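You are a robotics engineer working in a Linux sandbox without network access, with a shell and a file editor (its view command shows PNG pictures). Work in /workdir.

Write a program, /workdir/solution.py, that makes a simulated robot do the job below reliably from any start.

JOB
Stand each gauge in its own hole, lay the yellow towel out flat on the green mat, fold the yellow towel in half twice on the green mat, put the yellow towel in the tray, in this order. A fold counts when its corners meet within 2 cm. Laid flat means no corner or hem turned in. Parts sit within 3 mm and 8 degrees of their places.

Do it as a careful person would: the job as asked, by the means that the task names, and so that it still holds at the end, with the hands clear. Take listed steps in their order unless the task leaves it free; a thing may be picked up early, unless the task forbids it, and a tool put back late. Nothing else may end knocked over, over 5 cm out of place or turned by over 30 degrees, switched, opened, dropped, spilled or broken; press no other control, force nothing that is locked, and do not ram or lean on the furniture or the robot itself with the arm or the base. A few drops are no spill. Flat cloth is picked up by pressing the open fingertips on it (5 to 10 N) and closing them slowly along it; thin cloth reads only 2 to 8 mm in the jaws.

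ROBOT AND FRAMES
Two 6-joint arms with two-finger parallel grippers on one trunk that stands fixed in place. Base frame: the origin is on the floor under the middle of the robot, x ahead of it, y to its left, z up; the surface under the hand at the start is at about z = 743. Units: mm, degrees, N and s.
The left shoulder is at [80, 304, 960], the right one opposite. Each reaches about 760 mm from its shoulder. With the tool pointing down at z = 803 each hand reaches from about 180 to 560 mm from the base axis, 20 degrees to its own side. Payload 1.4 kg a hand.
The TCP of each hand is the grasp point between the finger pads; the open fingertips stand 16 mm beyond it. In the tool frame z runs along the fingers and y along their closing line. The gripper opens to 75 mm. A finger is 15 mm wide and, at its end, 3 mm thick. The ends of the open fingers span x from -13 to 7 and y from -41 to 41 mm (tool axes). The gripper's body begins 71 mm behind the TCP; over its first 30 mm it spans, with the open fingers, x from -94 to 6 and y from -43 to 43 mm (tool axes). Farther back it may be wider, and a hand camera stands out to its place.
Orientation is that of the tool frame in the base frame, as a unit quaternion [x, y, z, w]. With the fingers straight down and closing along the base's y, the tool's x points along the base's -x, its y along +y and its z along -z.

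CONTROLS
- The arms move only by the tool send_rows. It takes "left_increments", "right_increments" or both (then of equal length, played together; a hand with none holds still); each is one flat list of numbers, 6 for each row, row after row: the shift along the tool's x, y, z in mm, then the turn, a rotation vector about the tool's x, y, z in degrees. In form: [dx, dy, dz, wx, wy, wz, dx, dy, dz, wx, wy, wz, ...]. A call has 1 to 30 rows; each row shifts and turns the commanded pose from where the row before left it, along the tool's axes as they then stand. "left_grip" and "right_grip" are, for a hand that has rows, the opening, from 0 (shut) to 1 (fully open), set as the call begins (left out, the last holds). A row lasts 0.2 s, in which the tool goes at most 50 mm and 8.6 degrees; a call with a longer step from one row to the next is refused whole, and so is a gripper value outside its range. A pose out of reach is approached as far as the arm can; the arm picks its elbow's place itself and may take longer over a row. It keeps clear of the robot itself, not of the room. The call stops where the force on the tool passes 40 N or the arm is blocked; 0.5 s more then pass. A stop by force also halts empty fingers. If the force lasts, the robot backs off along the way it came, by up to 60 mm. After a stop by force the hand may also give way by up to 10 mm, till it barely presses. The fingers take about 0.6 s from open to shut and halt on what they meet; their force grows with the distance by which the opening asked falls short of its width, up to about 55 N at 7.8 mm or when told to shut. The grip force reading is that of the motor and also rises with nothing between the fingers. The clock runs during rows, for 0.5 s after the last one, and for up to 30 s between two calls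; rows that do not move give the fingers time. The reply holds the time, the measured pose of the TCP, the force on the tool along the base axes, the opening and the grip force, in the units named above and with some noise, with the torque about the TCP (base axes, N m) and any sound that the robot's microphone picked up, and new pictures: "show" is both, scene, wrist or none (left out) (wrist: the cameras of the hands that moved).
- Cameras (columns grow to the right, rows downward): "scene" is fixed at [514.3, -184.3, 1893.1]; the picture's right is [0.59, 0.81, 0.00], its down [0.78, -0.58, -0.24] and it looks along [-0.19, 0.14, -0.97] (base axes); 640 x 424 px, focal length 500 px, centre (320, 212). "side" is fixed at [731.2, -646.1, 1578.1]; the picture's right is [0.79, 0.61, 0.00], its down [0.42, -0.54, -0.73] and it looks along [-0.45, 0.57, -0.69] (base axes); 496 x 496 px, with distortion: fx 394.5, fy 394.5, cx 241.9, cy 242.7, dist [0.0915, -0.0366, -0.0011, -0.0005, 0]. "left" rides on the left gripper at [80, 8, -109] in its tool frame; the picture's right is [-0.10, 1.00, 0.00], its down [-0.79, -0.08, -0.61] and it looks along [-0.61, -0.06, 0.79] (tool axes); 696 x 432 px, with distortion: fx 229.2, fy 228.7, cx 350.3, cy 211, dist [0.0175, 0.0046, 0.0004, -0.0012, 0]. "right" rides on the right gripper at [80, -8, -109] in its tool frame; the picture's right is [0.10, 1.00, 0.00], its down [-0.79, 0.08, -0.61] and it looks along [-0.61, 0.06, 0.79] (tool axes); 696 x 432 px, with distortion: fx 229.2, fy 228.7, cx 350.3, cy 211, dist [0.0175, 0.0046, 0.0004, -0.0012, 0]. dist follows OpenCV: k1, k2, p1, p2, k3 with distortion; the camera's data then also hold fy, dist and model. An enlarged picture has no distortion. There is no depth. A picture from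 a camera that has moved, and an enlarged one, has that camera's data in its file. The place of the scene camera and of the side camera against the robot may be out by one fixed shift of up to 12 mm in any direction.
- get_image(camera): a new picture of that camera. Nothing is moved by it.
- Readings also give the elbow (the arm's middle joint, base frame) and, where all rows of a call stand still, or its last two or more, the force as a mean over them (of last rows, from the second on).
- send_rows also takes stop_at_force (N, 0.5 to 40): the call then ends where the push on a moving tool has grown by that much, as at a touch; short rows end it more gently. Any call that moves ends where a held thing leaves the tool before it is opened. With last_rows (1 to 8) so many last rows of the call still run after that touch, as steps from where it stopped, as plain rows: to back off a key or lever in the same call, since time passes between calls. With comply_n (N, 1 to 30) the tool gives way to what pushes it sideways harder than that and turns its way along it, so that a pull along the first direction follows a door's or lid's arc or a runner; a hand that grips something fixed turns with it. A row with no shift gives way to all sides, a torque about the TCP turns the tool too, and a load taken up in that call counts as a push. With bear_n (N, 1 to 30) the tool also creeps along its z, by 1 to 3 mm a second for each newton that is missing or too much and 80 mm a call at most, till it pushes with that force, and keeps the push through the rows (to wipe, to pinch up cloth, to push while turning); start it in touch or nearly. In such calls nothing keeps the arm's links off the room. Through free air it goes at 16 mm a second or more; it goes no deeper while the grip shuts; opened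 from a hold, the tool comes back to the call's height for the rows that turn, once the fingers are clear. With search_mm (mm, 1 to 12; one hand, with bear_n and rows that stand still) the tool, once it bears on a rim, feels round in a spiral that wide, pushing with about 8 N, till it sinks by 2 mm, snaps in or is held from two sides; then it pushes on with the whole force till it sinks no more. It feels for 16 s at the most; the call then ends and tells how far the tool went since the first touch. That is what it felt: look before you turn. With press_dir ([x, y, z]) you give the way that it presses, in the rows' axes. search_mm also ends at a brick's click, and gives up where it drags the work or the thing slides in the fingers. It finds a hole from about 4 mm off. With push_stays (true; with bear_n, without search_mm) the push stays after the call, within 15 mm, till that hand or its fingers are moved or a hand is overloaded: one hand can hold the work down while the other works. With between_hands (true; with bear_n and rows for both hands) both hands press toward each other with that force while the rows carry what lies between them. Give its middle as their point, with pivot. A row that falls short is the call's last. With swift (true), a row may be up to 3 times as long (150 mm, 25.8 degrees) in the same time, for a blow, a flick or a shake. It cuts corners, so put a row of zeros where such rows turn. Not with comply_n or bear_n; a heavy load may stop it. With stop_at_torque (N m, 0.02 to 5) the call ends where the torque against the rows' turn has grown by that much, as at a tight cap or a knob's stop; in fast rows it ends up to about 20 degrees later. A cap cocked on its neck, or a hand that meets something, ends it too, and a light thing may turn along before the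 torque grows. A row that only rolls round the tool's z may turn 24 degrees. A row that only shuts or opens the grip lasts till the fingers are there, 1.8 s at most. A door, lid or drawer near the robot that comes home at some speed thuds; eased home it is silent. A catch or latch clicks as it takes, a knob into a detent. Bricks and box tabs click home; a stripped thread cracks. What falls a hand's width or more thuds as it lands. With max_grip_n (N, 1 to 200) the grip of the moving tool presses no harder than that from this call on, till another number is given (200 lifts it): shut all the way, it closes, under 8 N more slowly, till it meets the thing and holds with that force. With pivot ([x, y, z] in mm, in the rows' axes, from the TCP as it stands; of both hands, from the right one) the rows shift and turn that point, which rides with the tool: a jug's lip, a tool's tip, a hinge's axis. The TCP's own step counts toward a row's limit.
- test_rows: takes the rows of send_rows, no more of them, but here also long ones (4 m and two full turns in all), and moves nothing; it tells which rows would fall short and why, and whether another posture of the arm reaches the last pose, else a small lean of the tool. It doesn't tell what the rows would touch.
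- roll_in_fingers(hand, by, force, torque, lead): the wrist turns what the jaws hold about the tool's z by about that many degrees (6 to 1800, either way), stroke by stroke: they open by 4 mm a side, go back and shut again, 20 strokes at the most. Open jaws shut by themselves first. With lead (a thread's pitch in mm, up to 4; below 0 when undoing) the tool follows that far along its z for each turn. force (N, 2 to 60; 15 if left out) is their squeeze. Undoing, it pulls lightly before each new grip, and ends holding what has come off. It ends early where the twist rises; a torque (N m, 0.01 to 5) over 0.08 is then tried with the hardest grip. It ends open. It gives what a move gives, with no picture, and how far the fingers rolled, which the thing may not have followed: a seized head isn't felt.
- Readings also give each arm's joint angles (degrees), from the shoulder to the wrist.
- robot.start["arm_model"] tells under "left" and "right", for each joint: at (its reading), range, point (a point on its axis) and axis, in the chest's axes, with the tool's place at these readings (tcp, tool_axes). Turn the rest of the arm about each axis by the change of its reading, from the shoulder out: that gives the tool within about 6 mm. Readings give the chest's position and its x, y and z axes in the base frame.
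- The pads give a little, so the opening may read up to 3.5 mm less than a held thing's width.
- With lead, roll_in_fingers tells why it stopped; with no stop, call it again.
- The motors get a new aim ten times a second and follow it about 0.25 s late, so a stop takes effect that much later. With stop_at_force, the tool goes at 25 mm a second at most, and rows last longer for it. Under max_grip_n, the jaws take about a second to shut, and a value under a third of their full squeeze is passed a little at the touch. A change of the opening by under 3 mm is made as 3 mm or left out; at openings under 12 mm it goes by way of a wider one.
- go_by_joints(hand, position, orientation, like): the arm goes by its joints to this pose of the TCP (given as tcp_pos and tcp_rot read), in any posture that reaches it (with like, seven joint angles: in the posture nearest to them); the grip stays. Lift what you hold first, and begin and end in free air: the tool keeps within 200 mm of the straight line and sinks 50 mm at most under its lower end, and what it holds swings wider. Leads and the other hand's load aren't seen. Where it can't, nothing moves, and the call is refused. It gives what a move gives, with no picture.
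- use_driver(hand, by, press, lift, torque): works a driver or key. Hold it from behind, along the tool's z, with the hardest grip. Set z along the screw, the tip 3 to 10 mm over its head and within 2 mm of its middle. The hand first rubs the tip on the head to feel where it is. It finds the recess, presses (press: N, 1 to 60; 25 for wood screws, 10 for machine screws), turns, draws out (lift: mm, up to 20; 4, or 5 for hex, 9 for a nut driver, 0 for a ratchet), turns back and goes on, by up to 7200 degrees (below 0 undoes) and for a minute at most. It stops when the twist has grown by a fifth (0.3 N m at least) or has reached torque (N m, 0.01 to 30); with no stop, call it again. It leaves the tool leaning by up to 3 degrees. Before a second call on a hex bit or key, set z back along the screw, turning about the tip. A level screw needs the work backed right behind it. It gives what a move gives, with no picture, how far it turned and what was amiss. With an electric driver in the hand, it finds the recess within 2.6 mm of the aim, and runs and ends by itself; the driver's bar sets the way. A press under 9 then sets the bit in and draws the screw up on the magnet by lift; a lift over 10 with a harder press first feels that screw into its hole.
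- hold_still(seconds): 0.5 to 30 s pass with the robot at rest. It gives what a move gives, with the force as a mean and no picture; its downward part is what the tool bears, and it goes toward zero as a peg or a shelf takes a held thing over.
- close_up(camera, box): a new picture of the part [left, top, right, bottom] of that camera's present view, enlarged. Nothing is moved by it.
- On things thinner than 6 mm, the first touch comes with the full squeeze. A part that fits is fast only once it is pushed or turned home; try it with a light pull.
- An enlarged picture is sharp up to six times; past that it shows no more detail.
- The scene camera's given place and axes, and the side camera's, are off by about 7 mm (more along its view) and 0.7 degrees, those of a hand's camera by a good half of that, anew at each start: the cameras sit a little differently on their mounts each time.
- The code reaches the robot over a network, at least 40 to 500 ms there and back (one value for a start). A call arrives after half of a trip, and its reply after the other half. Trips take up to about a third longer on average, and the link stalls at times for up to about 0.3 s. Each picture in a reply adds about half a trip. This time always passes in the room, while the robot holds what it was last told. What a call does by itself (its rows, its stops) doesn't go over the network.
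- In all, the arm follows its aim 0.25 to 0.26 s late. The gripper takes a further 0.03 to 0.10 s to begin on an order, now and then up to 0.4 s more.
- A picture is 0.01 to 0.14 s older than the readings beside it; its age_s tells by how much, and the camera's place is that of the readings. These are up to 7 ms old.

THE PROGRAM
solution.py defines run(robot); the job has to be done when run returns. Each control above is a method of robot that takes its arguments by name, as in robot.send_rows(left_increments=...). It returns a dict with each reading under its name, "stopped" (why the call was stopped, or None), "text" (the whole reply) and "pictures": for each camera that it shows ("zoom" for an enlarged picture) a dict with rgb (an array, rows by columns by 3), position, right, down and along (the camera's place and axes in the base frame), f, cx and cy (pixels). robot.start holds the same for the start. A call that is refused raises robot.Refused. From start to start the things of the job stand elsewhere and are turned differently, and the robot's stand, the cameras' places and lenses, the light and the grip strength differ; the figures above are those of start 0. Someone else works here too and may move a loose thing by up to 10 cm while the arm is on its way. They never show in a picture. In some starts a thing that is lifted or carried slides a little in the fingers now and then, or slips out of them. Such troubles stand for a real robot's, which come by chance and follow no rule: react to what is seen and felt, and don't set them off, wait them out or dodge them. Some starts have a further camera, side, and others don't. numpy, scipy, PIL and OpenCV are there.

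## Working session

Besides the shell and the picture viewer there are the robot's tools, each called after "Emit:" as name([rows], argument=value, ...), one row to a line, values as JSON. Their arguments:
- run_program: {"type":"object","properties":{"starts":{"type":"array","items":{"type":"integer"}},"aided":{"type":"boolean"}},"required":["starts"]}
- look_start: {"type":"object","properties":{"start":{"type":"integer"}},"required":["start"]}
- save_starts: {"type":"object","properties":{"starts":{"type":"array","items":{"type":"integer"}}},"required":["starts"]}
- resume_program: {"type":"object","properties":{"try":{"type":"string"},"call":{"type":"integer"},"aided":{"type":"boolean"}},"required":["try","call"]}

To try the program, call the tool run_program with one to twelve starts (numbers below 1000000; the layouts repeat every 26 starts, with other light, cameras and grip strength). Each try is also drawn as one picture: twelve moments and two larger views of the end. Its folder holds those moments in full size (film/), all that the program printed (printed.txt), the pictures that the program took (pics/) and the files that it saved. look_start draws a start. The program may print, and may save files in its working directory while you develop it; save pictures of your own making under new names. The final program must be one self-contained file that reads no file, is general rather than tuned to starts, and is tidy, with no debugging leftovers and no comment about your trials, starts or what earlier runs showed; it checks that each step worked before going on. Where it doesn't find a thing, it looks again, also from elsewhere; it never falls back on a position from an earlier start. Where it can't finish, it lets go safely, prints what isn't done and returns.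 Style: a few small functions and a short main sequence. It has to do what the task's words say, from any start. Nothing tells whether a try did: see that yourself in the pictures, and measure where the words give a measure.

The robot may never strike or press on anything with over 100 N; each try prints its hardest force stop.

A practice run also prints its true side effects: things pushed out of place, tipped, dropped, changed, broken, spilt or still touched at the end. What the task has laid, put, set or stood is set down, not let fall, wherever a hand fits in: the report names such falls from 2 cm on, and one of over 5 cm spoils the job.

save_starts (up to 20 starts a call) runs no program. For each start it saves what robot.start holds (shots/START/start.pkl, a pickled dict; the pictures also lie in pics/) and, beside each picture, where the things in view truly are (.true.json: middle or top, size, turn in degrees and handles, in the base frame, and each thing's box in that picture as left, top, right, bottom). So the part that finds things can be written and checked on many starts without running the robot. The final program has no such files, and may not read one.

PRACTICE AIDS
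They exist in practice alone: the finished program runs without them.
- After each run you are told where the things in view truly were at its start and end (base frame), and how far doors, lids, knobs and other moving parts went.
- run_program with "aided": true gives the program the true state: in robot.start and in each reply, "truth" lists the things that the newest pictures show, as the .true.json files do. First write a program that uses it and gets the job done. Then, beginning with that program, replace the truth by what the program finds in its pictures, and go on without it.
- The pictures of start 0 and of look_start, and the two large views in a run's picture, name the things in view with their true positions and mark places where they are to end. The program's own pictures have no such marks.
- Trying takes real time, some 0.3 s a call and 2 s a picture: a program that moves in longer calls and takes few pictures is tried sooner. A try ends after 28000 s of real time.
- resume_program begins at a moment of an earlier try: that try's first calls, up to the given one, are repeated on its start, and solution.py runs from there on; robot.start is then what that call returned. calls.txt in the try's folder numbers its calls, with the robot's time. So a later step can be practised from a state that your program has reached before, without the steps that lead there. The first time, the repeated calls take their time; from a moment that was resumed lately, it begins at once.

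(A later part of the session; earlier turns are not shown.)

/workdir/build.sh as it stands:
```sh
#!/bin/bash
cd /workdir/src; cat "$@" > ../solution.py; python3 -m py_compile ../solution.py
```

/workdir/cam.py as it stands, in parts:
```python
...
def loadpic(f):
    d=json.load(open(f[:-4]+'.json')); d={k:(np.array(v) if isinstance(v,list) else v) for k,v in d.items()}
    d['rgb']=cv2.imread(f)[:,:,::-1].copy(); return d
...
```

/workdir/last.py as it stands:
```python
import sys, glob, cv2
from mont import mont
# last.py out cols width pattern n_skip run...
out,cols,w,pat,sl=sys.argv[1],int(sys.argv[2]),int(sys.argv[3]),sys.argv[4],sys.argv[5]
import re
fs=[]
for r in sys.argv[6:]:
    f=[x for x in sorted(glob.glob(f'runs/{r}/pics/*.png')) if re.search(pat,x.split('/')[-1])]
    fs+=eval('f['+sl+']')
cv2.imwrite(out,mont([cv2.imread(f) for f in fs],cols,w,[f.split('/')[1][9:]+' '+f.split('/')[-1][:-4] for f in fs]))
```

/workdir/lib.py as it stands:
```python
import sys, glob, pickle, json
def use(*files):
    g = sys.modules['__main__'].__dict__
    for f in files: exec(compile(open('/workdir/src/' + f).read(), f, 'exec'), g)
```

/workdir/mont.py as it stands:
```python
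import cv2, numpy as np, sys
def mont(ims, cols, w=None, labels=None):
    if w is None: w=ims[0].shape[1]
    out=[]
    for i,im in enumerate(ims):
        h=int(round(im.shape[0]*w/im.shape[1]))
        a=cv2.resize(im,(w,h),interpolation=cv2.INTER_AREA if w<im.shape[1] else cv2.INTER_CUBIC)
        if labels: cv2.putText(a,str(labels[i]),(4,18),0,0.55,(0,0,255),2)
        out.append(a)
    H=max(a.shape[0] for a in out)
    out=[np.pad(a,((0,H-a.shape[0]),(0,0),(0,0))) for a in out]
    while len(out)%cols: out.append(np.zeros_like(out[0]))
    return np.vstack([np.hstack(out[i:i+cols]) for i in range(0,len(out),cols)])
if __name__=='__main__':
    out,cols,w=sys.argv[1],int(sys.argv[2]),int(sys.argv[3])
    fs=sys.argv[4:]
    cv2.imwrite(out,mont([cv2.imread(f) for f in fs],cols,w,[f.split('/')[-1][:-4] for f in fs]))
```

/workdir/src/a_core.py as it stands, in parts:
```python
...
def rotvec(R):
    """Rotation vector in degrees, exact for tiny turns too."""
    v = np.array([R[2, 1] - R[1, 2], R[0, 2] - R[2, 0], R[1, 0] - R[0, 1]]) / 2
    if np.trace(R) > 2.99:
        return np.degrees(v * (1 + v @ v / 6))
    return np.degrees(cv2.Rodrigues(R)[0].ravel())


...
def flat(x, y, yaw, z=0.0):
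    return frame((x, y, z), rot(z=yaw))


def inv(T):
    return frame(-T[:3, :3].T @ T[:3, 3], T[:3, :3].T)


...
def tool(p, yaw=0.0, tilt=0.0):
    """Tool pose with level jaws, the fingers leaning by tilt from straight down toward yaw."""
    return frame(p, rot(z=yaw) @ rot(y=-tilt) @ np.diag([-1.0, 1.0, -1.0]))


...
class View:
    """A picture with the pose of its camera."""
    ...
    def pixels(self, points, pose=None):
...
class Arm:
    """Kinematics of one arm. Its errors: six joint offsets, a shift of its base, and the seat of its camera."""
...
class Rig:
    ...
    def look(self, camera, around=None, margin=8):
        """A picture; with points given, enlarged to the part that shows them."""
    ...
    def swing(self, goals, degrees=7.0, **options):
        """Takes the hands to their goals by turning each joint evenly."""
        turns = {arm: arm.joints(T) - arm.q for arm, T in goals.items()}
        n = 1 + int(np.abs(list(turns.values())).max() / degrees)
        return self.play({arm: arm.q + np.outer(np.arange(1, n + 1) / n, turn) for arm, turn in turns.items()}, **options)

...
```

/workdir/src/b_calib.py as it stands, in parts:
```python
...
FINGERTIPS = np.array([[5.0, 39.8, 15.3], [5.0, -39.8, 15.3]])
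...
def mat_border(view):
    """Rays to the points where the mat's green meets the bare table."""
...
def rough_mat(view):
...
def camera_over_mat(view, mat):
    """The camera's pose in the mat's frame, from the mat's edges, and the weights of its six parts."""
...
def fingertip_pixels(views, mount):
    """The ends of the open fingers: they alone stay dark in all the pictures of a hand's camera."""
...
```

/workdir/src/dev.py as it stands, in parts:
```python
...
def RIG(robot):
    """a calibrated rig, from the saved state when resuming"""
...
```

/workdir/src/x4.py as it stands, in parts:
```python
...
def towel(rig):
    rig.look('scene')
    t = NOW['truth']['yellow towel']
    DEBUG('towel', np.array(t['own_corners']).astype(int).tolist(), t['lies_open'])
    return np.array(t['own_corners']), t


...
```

Emit:
run_program(starts=[1,6,24,13], aided=true)

```text
start 1: the program ran to its end; ended at 101 s after 53 calls; force stops 0; side effects: none; picture: runs/013_start1/film.png
truly, at the start (base frame, mm): oak block middle [567.0, 305.0, 755.0], turned -156.0 degrees; sixteen millimetre gauge middle [442.0, 327.0, 771.0], turned 140.0 degrees; twenty millimetre gauge middle [265.0, 307.0, 771.0], turned -77.0 degrees; twenty-four millimetre gauge middle [373.0, 345.0, 771.0], turned -66.0 degrees; twenty-eight millimetre gauge middle [537.0, 422.0, 771.0], turned 25.0 degrees; thirty-two millimetre gauge middle [388.0, 421.0, 771.0], turned -86.0 degrees; thirty-six millimetre gauge middle [250.0, 229.0, 771.0], turned 156.0 degrees; forty millimetre gauge middle [322.0, 278.0, 771.0], turned -43.0 degrees; yellow towel middle [374.0, -144.0, 764.0], its own corners [[379.0, -191.0, 744.0], [462.0, -206.0, 772.0], [487.0, -156.0, 744.0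], [315.0, -13.0, 744.0]], 28% lying open; green mat top [505.0, -50.0, 743.0], turned -90.0 degrees; tray top [420.0, -435.0, 744.0], turned -90.0 degrees
truly, at the end (base frame, mm): oak block middle [567.0, 305.0, 755.0], turned -156.0 degrees; sixteen millimetre gauge middle [442.0, 327.0, 771.0], turned 140.0 degrees; twenty millimetre gauge middle [265.0, 307.0, 771.0], turned -77.0 degrees; twenty-four millimetre gauge middle [373.0, 345.0, 771.0], turned -66.0 degrees; twenty-eight millimetre gauge middle [537.0, 422.0, 771.0], turned 25.0 degrees; thirty-two millimetre gauge middle [388.0, 421.0, 771.0], turned -86.0 degrees; thirty-six millimetre gauge middle [250.0, 229.0, 771.0], turned 156.0 degrees; forty millimetre gauge middle [322.0, 278.0, 771.0], turned -43.0 degrees; yellow towel middle [413.0, -34.0, 745.0], its own corners [[284.0, 159.0, 744.0], [517.0, 150.0, 744.0], [550.0, -234.0, 744.0], [286.0, -213.0, 756.0]], 95% lying open; green mat top [505.0, -50.0, 743.0], turned -90.0 degrees; tray top [420.0, -435.0, 744.0], turned -90.0 degrees; tray middle [420.0, -435.0, 755.0], turned -90.0 degrees
[15 19s] calib [506.  -50.1  -0.2] 0.7 5 5
[19 24s] towel [[379, -191, 744], [462, -206, 772], [487, -156, 744], [315, -13, 744]] 0.28
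[19 24s] pose 0.0 0
[23 34s] pressed [-0.4 -0.8 -0.9] [ 0.4  0.1 -0.1] [-0.4, -0.5, 10.1]
[24 38s] shut [ 2.3 -6.9 -0.6] [1.2, -0.6, 11.3] 2.2 57.3
[26 40s] up [(array([325.2, -34. , 785.4]), 2.2)]
[29 52s] towel [[348, 42, 746], [354, 53, 744], [353, -92, 766], [359, -277, 881]] 0.39
[32 59s] pose 0.0 0
[36 66s] pressed [-0.   1.4 -0.7] [ 0.1  0.1 -0.5] [-3.4, 1.5, 9.4]
[37 70s] shut [ 4.6  1.  -0.8] [-4.4, 4.2, 11.2] 2.0 57.4
[39 72s] up [(array([372.4,  39.4, 784.8]), 2.0)]
[40 77s] 140 281.95 [[0.5, -0.1, -5.1], [-10.2, -3.8, -6.8]] 2.0 2.2
[41 78s] 160 319.59 [[-8.5, 2.6, -6.2], [8.8, 4.0, 5.3]] 2.0 2.2
[42 80s] 170 337.43 [[10.7, -4.1, 4.8], [9.4, 3.9, 5.1]] 2.0 2.2
[43 81s] 180 343.71 [[10.3, -6.7, 5.9], [9.3, 5.2, 5.2]] 2.0 2.2
[44 82s] 190 349.89 [[10.3, -9.7, 4.7], [3.7, 7.1, 1.2]] 2.0 2.2
[46 85s] towel [[572, 152, 1024], [585, 169, 807], [679, -165, 828], [575, -187, 1023]] 0.18
[53 101s] towel [[284, 159, 744], [517, 150, 744], [550, -234, 744], [286, -213, 756]] 0.95
[53 101s] [233, 385, 265, 372, 474, 430]
real 235 cpu 2

start 6: the program ran to its end; ended at 118 s after 54 calls; force stops 0; side effects: none; picture: runs/013_start6/film.png
truly, at the start (base frame, mm): oak block middle [615.0, 263.0, 755.0], turned -90.0 degrees; sixteen millimetre gauge middle [431.0, 281.0, 771.0], turned 95.0 degrees; twenty millimetre gauge middle [317.0, 196.0, 771.0], turned -107.0 degrees; twenty-four millimetre gauge middle [493.0, 272.0, 771.0], turned -29.0 degrees; twenty-eight millimetre gauge middle [437.0, 342.0, 771.0], turned 105.0 degrees; thirty-two millimetre gauge middle [457.0, 448.0, 771.0], turned -61.0 degrees; thirty-six millimetre gauge middle [323.0, 372.0, 771.0], turned 26.0 degrees; forty millimetre gauge middle [342.0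, 262.0, 771.0], turned -32.0 degrees; yellow towel middle [394.0, -228.0, 760.0], its own corners [[396.0, -276.0, 744.0], [481.0, -288.0, 772.0], [519.0, -178.0, 744.0], [282.0, -127.0, 744.0]], 32% lying open; green mat top [505.0, -100.0, 743.0], turned -90.0 degrees; tray top [420.0, -485.0, 744.0], turned -90.0 degrees
truly, at the end (base frame, mm): oak block middle [615.0, 263.0, 755.0], turned -90.0 degrees; sixteen millimetre gauge middle [431.0, 281.0, 771.0], turned 95.0 degrees; twenty millimetre gauge middle [317.0, 196.0, 771.0], turned -107.0 degrees; twenty-four millimetre gauge middle [493.0, 272.0, 771.0], turned -29.0 degrees; twenty-eight millimetre gauge middle [437.0, 342.0, 771.0], turned 105.0 degrees; thirty-two millimetre gauge middle [457.0, 448.0, 771.0], turned -61.0 degrees; thirty-six millimetre gauge middle [323.0, 372.0, 771.0], turned 26.0 degrees; forty millimetre gauge middle [342.0, 262.0, 771.0], turned -32.0 degrees; yellow towel middle [414.0, -80.0, 745.0], its own corners [[297.0, 93.0, 744.0], [546.0, 117.0, 744.0], [548.0, -281.0, 744.0], [283.0, -254.0, 757.0]], 96% lying open; green mat top [505.0, -100.0, 743.0], turned -90.0 degrees; tray top [420.0, -485.0, 744.0], turned -90.0 degrees; tray middle [420.0, -485.0, 755.0], turned -90.0 degrees
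[15 22s] calib [ 505.  -101.9   -0.2] 0.83 5 5
[19 28s] towel [[396, -276, 744], [481, -288, 772], [519, -178, 744], [282, -127, 744]] 0.32
[19 28s] pose 0.0 0
[23 39s] pressed [-0.8 -1.2 -2.3] [0.  0.5 0.1] [-0.1, -1.0, 13.4]
[24 43s] shut [ 6.6 -7.1 -2.5] [-0.5, -1.6, 14.2] 2.2 54.7
[26 46s] up [(array([ 301.7, -144.5,  780.7]), 2.2)]
[29 58s] towel [[295, -20, 744], [369, -15, 744], [358, -158, 764], [359, -330, 885]] 0.46
[32 67s] pose 0.0 0
[36 77s] pressed [-0.2  1.4 -1.3] [ 0.5  0.1 -0.2] [-1.1, 1.2, 8.8]
[37 81s] shut [13.  -6.7  2.7] [0.1, -2.0, 10.4] 2.0 55.6
[39 84s] up [(array([323.5, -41.1, 788.9]), 2.0)]
[40 89s] 140 279.29 [[-9.5, 3.8, -5.9], [-9.9, -1.7, -7.5]] 2.0 2.0
[41 91s] 160 321.52 [[8.8, -4.1, 4.2], [10.1, 2.4, 5.0]] 2.0 2.0
[42 92s] 170 330.52 [[-11.3, 4.1, -7.4], [10.2, 2.4, 5.3]] 2.0 2.0
[43 94s] 180 338.4 [[9.4, -9.9, 4.6], [-0.4, 4.2, -6.0]] 2.0 2.0
[44 96s] 190 344.14 [[9.0, -12.3, 4.8], [9.9, 8.6, 5.0]] 2.0 2.0
[46 98s] towel [[576, 88, 1019], [600, 112, 794], [678, -221, 831], [575, -237, 1025]] 0.17
[54 118s] towel [[297, 93, 744], [546, 117, 744], [548, -281, 744], [283, -254, 757]] 0.96
[54 118s] [250, 398, 266, 347, 450, 454]
real 252 cpu 2

start 24: the program ran to its end; ended at 110 s after 53 calls; force stops 0; side effects: none; picture: runs/013_start24/film.png
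truly, at the start (base frame, mm): oak block middle [618.0, 367.0, 755.0], turned 105.0 degrees; sixteen millimetre gauge middle [373.0, 470.0, 771.0], turned 168.0 degrees; twenty millimetre gauge middle [250.0, 310.0, 771.0], turned -94.0 degrees; twenty-four millimetre gauge middle [446.0, 297.0, 771.0], turned -175.0 degrees; twenty-eight millimetre gauge middle [326.0, 430.0, 771.0], turned 32.0 degrees; thirty-two millimetre gauge middle [449.0, 438.0, 771.0], turned -175.0 degrees; thirty-six millimetre gauge middle [324.0, 341.0, 771.0], turned 141.0 degrees; forty millimetre gauge middle [391.0, 397.0, 771.0], turned 87.0 degrees; yellow towel middle [326.0, -134.0, 765.0], its own corners [[309.0, -179.0, 744.0], [405.0, -208.0, 744.0], [421.0, -183.0, 744.0], [280.0, -5.0, 744.0]], 26% lying open; green mat top [505.0, 0.0, 743.0], turned -90.0 degrees; tray top [420.0, -385.0, 744.0], turned -90.0 degrees; tray middle [420.0, -385.0, 755.0], turned -90.0 degrees
truly, at the end (base frame, mm): oak block middle [618.0, 367.0, 755.0], turned 105.0 degrees; sixteen millimetre gauge middle [373.0, 470.0, 771.0], turned 168.0 degrees; twenty millimetre gauge middle [250.0, 310.0, 771.0], turned -94.0 degrees; twenty-four millimetre gauge middle [446.0, 297.0, 771.0], turned -175.0 degrees; twenty-eight millimetre gauge middle [326.0, 430.0, 771.0], turned 32.0 degrees; thirty-two millimetre gauge middle [449.0, 438.0, 771.0], turned -175.0 degrees; thirty-six millimetre gauge middle [324.0, 341.0, 771.0], turned 141.0 degrees; forty millimetre gauge middle [391.0, 397.0, 771.0], turned 87.0 degrees; yellow towel middle [397.0, -5.0, 745.0], its own corners [[261.0, 181.0, 744.0], [508.0, 194.0, 745.0], [543.0, -197.0, 744.0], [279.0, -191.0, 761.0]], 94% lying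 open; green mat top [505.0, 0.0, 743.0], turned -90.0 degrees; tray top [420.0, -385.0, 744.0], turned -90.0 degrees; tray middle [420.0, -385.0, 755.0], turned -90.0 degrees
[15 21s] calib [506.4   0.7  -0. ] 0.7 5 5
[18 26s] side [-11.3   2.1  -5.9  -0.    0.2  -0.4] 0.53 227
[19 26s] towel [[309, -179, 744], [405, -208, 744], [421, -183, 744], [280, -5, 744]] 0.26
[19 26s] pose 0.0 0
[23 37s] pressed [ 0.6 -1.4 -1.6] [ 0.1 -0.3  0.2] [-2.7, -2.3, 9.9]
[24 41s] shut [ 1.1 -5.9 -1.4] [-2.0, -3.3, 11.2] 2.0 57.2
[26 43s] up [(array([288.1, -25.6, 784.4]), 2.0)]
[29 56s] towel [[306, 74, 745], [418, 79, 744], [398, -51, 748], [359, -227, 883]] 0.41
[31 63s] pose 0.0 0
[35 72s] pressed [-0.7  0.5 -0.3] [ 0.3 -0.  -0.1] [-2.6, 0.7, 12.5]
[36 75s] shut [12.1 -9.4 -0.2] [-2.3, -1.4, 10.2] 2.0 49.8
[38 78s] up [(array([335.2,  55.1, 785.2]), 2.0)]
[39 83s] 140 280.13 [[-10.2, 3.1, -7.0], [-9.2, -4.0, -6.7]] 1.7 2.0
[40 85s] 160 319.56 [[-10.8, 3.4, -7.8], [9.6, 5.2, 5.1]] 1.7 2.0
[41 86s] 170 333.68 [[9.7, -3.8, 4.6], [11.1, 4.6, 5.3]] 1.7 2.0
[42 88s] 180 339.48 [[8.1, -6.4, 2.9], [10.1, 7.2, 6.3]] 1.7 2.0
[43 90s] 190 345.95 [[11.0, -9.4, 5.8], [8.5, 9.1, 3.7]] 2.0 2.0
[45 92s] towel [[573, 168, 1021], [574, 177, 774], [570, -212, 817], [572, -169, 1021]] 0.18
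[53 110s] towel [[261, 181, 744], [508, 194, 745], [543, -197, 744], [279, -191, 761]] 0.94
[53 110s] [247, 392, 264, 372, 471, 448]
real 236 cpu 2

start 13: the program ran to its end; ended at 114 s after 53 calls; force stops 0; side effects: none; picture: runs/013_start13/film.png
truly, at the start (base frame, mm): oak block middle [553.0, 317.0, 755.0], turned 92.0 degrees; sixteen millimetre gauge middle [440.0, 242.0, 771.0], turned -73.0 degrees; twenty millimetre gauge middle [310.0, 320.0, 771.0], turned 160.0 degrees; twenty-four millimetre gauge middle [392.0, 318.0, 771.0], turned 79.0 degrees; twenty-eight millimetre gauge middle [457.0, 431.0, 771.0], turned -36.0 degrees; thirty-two millimetre gauge middle [310.0, 250.0, 771.0], turned 96.0 degrees; thirty-six millimetre gauge middle [358.0, 398.0, 771.0], turned -135.0 degrees; forty millimetre gauge middle [450.0, 342.0, 771.0], turned 140.0 degrees; yellow towel middle [435.0, -195.0, 763.0], its own corners [[442.0, -240.0, 744.0], [541.0, -229.0, 744.0], [540.0, -217.0, 744.0], [363.0, -87.0, 744.0]], 27% lying open; green mat top [555.0, -50.0, 743.0], turned -90.0 degrees; tray top [470.0, -435.0, 744.0], turned -90.0 degrees
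truly, at the end (base frame, mm): oak block middle [553.0, 317.0, 755.0], turned 92.0 degrees; sixteen millimetre gauge middle [440.0, 242.0, 771.0], turned -73.0 degrees; twenty millimetre gauge middle [310.0, 320.0, 771.0], turned 160.0 degrees; twenty-four millimetre gauge middle [392.0, 318.0, 771.0], turned 79.0 degrees; twenty-eight millimetre gauge middle [457.0, 431.0, 771.0], turned -36.0 degrees; thirty-two millimetre gauge middle [310.0, 250.0, 771.0], turned 96.0 degrees; thirty-six millimetre gauge middle [358.0, 398.0, 771.0], turned -135.0 degrees; forty millimetre gauge middle [450.0, 342.0, 771.0], turned 140.0 degrees; yellow towel middle [413.0, 21.0, 749.0], its own corners [[589.0, 16.0, 745.0], [443.0, 94.0, 749.0], [519.0, 9.0, 759.0], [356.0, -166.0, 762.0]], 51% lying open; green mat top [555.0, -50.0, 743.0], turned -90.0 degrees; tray top [470.0, -435.0, 744.0], turned -90.0 degrees; tray middle [470.0, -435.0, 755.0], turned -90.0 degrees
[15 22s] calib [563.4 -51.1   0.1] 6.66 5 5
[19 28s] towel [[442, -240, 744], [541, -229, 744], [540, -217, 744], [363, -87, 744]] 0.27
[19 28s] pose 0.0 0
[23 40s] pressed [-0.6 -1.3 -0.9] [ 0.3 -0.1 -0.3] [-3.4, -1.8, 10.9]
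[24 44s] shut [  5.5 -10.4  -1.1] [-1.4, -1.9, 11.4] 2.2 49.2
[26 46s] up [(array([ 380.7, -111.2,  785.1]), 2.2)]
[29 58s] towel [[458, -10, 744], [356, 105, 748], [460, -151, 744], [421, -278, 885]] 0.42
[31 66s] pose 5.0 0
[35 74s] pressed [-2.   0.9 -7. ] [ 0.5  0.5 -0. ] [3.9, -2.1, 7.3]
[36 78s] shut [-1.2  0.6 -6.7] [-0.4, 0.0, 7.6] 2.2 53.3
[38 81s] up [(array([447.4, -17.4, 781.5]), 2.2)]
[39 85s] 140 275.39 [[6.1, -1.6, -1.7], [-10.6, -3.1, -6.3]] 1.8 2.2
[40 87s] 160 320.82 [[8.8, -3.3, 3.9], [12.3, 3.9, 5.8]] 1.8 2.2
[41 88s] 170 330.65 [[8.9, -4.5, 2.9], [11.8, 3.8, 5.0]] 1.8 2.2
[42 90s] 180 349.44 [[11.1, -6.2, 5.1], [8.7, 5.2, 4.4]] 1.8 2.2
[43 92s] 190 359.23 [[8.9, -8.2, 3.3], [2.6, 5.2, -3.0]] 1.8 2.2
[45 94s] towel [[593, 13, 754], [575, 217, 883], [697, 8, 957], [628, -190, 1027]] 0.24
[53 113s] towel [[589, 16, 745], [443, 94, 749], [519, 9, 759], [356, -166, 762]] 0.51
[53 113s] [165, 114, 239, 296, 71, 274]
real 259 cpu 2
```

```bash
cd /workdir && python3 last.py v/a.png 4 480 'scene|left' -5: 013_start1 013_start6 013_start24 013_start13; python3 - <<'EOF'
import cv2,glob
from mont import mont
ims=[]
for s in (1,6,24,13):
    fs=[f for f in sorted(glob.glob(f'runs/013_start{s}/pics/*.png')) if 'scene' in f or 'left' in f]
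    ims+=[cv2.imread(f) for f in (fs[-5],fs[-4],fs[-3],fs[-1])]
cv2.imwrite('v/a.png',mont(ims,4,480))
EOF
```

```text
(no output)
```

View /workdir/v/a.png

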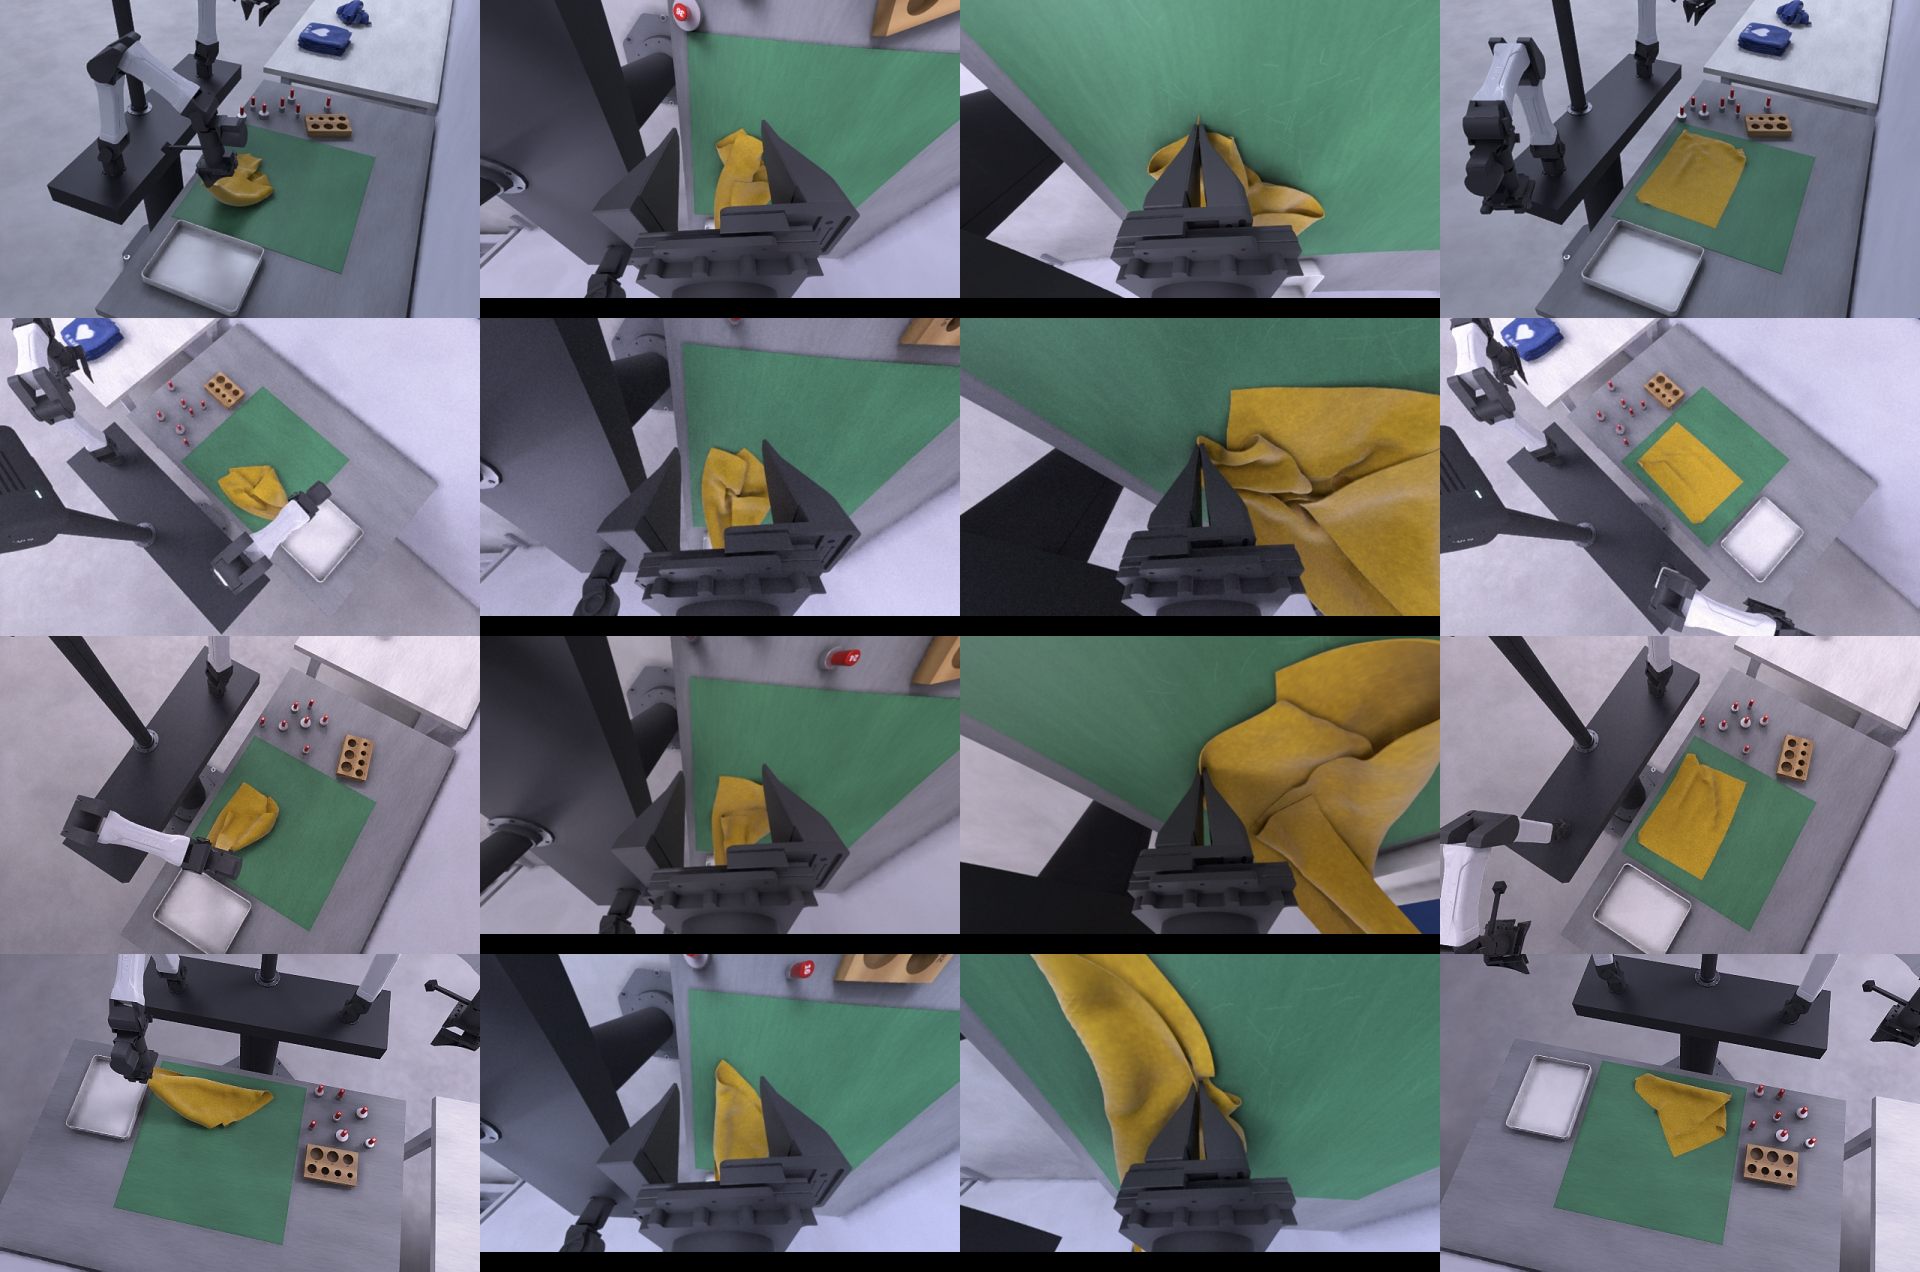

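```bash
cd /workdir && cat > t12.py <<'EOF'
from lib import *
use('a_core.py','b_calib.py','dev.py')
from cam import loadpic
st=pickle.load(open('shots/13/start.pkl','rb'))
arms=[Arm(n,st) for n in ('left','right')]
mat=rough_mat(View(st['pictures']['scene'])); print(mat)
for a in arms:
    vs=[View(loadpic(f)) for f in sorted(glob.glob(f'runs/013_start13/pics/*{a.name}.png'))[1:6]]
    print(fingertip_pixels(vs,a.mount)-vs[0].pixels(FINGERTIPS,a.mount))
    for v in vs:
        P,W=camera_over_mat(v,mat); o=inv(v.pose)@flat(*mat)@P; print(len(mat_border(v)),o[:3,3],rotvec(o[:3,:3]),np.sqrt(np.diag(np.linalg.inv(W.T@W))))
EOF
python3 t12.py
cat > src/x6.py <<'EOF'
def main(robot):
    rig = RIG(robot); L, R = rig.arms
    mx, my, _ = rig.mat; near = mx - 260; cy = np.clip(0, my - 30, my + 30)
    C, t = towel(rig)
    rig.look('scene', C, 20)
    rig.swing({a: tool((near + 60, my + a.side * 150, 880), -a.side * 20, 0) for a in rig.arms})
    rig.look('left'); rig.look('right'); rig.look('left', C[:1], 80); rig.look('right', C[3:], 80); rig.look('scene', C[3:], 10)
EOF
./build.sh a_core.py b_calib.py dev.py x4.py x6.py
```

```text
[556.8 -42.3  -0.2]
[[-4.9 -2.5]
 [-6.9 -3. ]]
205 [19.7  1.3 -0.8] [ 2.3 -1.6  5.1] [1.  1.2 1.  0.2 0.2 0.2]
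138 [-42.6 -43.5 -58.7] [-3.3 -0.2  9.6] [1.3 2.2 1.1 0.3 0.2 0.2]
241 [18.   0.7 -1.9] [ 2.5 -4.2  3.5] [1.6 1.  1.1 0.2 0.2 0.2]
282 [18.7 -1.2 -2.7] [ 2.8 -2.4  4.8] [1.1 1.3 1.1 0.2 0.2 0.2]
237 [18.   1.9  6.1] [-0.2 -1.2  6. ] [1.1 1.4 1.3 0.2 0.2 0.2]
[[-5.7 -3.4]
 [-4.6 -3.7]]
206 [12.6  8.2  2.5] [ 2.1 -1.6  2.1] [1.  1.3 1.  0.2 0.2 0.2]
182 [12.3  4.5  3.2] [ 2.2 -2.1  2.2] [1.5 1.1 1.3 0.2 0.2 0.2]
269 [2.7 7.7 3.9] [ 0.8 -0.1  3.1] [1.5 1.1 1.1 0.2 0.2 0.2]
268 [4.7 8.  0.8] [ 1.8 -1.   2.5] [1.1 1.5 1.1 0.2 0.2 0.2]
263 [15.9  4.4 -1. ] [ 0.9 -2.3  1.1] [1.1 1.2 1.1 0.2 0.2 0.2]
```

Emit:
resume_program(try="runs/013_start6", call=54, aided=true)

```text
start 6: the program ran to its end; ended at 126 s after 8 calls; force stops 0; side effects: none; picture: runs/014_start6/film.png
truly, at the start (base frame, mm): oak block middle [615.0, 263.0, 755.0], turned -90.0 degrees; sixteen millimetre gauge middle [431.0, 281.0, 771.0], turned 95.0 degrees; twenty millimetre gauge middle [317.0, 196.0, 771.0], turned -107.0 degrees; twenty-four millimetre gauge middle [493.0, 272.0, 771.0], turned -29.0 degrees; twenty-eight millimetre gauge middle [437.0, 342.0, 771.0], turned 105.0 degrees; thirty-two millimetre gauge middle [457.0, 448.0, 771.0], turned -61.0 degrees; thirty-six millimetre gauge middle [323.0, 372.0, 771.0], turned 26.0 degrees; forty millimetre gauge middle [342.0, 262.0, 771.0], turned -32.0 degrees; yellow towel middle [394.0, -228.0, 760.0], its own corners [[396.0, -276.0, 744.0], [481.0, -288.0, 772.0], [519.0, -178.0, 744.0], [282.0, -127.0, 744.0]], 32% lying open; green mat top [505.0, -100.0, 743.0], turned -90.0 degrees; tray top [420.0, -485.0, 744.0], turned -90.0 degrees
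truly, at the end (base frame, mm): oak block middle [615.0, 263.0, 755.0], turned -90.0 degrees; sixteen millimetre gauge middle [431.0, 281.0, 771.0], turned 95.0 degrees; twenty millimetre gauge middle [317.0, 196.0, 771.0], turned -107.0 degrees; twenty-four millimetre gauge middle [493.0, 272.0, 771.0], turned -29.0 degrees; twenty-eight millimetre gauge middle [437.0, 342.0, 771.0], turned 105.0 degrees; thirty-two millimetre gauge middle [457.0, 448.0, 771.0], turned -61.0 degrees; thirty-six millimetre gauge middle [323.0, 372.0, 771.0], turned 26.0 degrees; forty millimetre gauge middle [342.0, 262.0, 771.0], turned -32.0 degrees; yellow towel middle [414.0, -80.0, 745.0], its own corners [[297.0, 93.0, 744.0], [546.0, 117.0, 744.0], [548.0, -281.0, 744.0], [283.0, -254.0, 757.0]], 96% lying open; green mat top [505.0, -100.0, 743.0], turned -90.0 degrees; tray top [420.0, -485.0, 744.0], turned -90.0 degrees; tray middle [420.0, -485.0, 755.0], turned -90.0 degrees
[1 0s] towel [[297, 93, 744], [546, 117, 744], [548, -281, 744], [283, -254, 757]] 0.96
real 14 cpu 1
```

```bash
cd /workdir && python3 last.py v/a.png 3 640 'zoom|left|right' -6: 014_start6
```

```text
(no output)
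```

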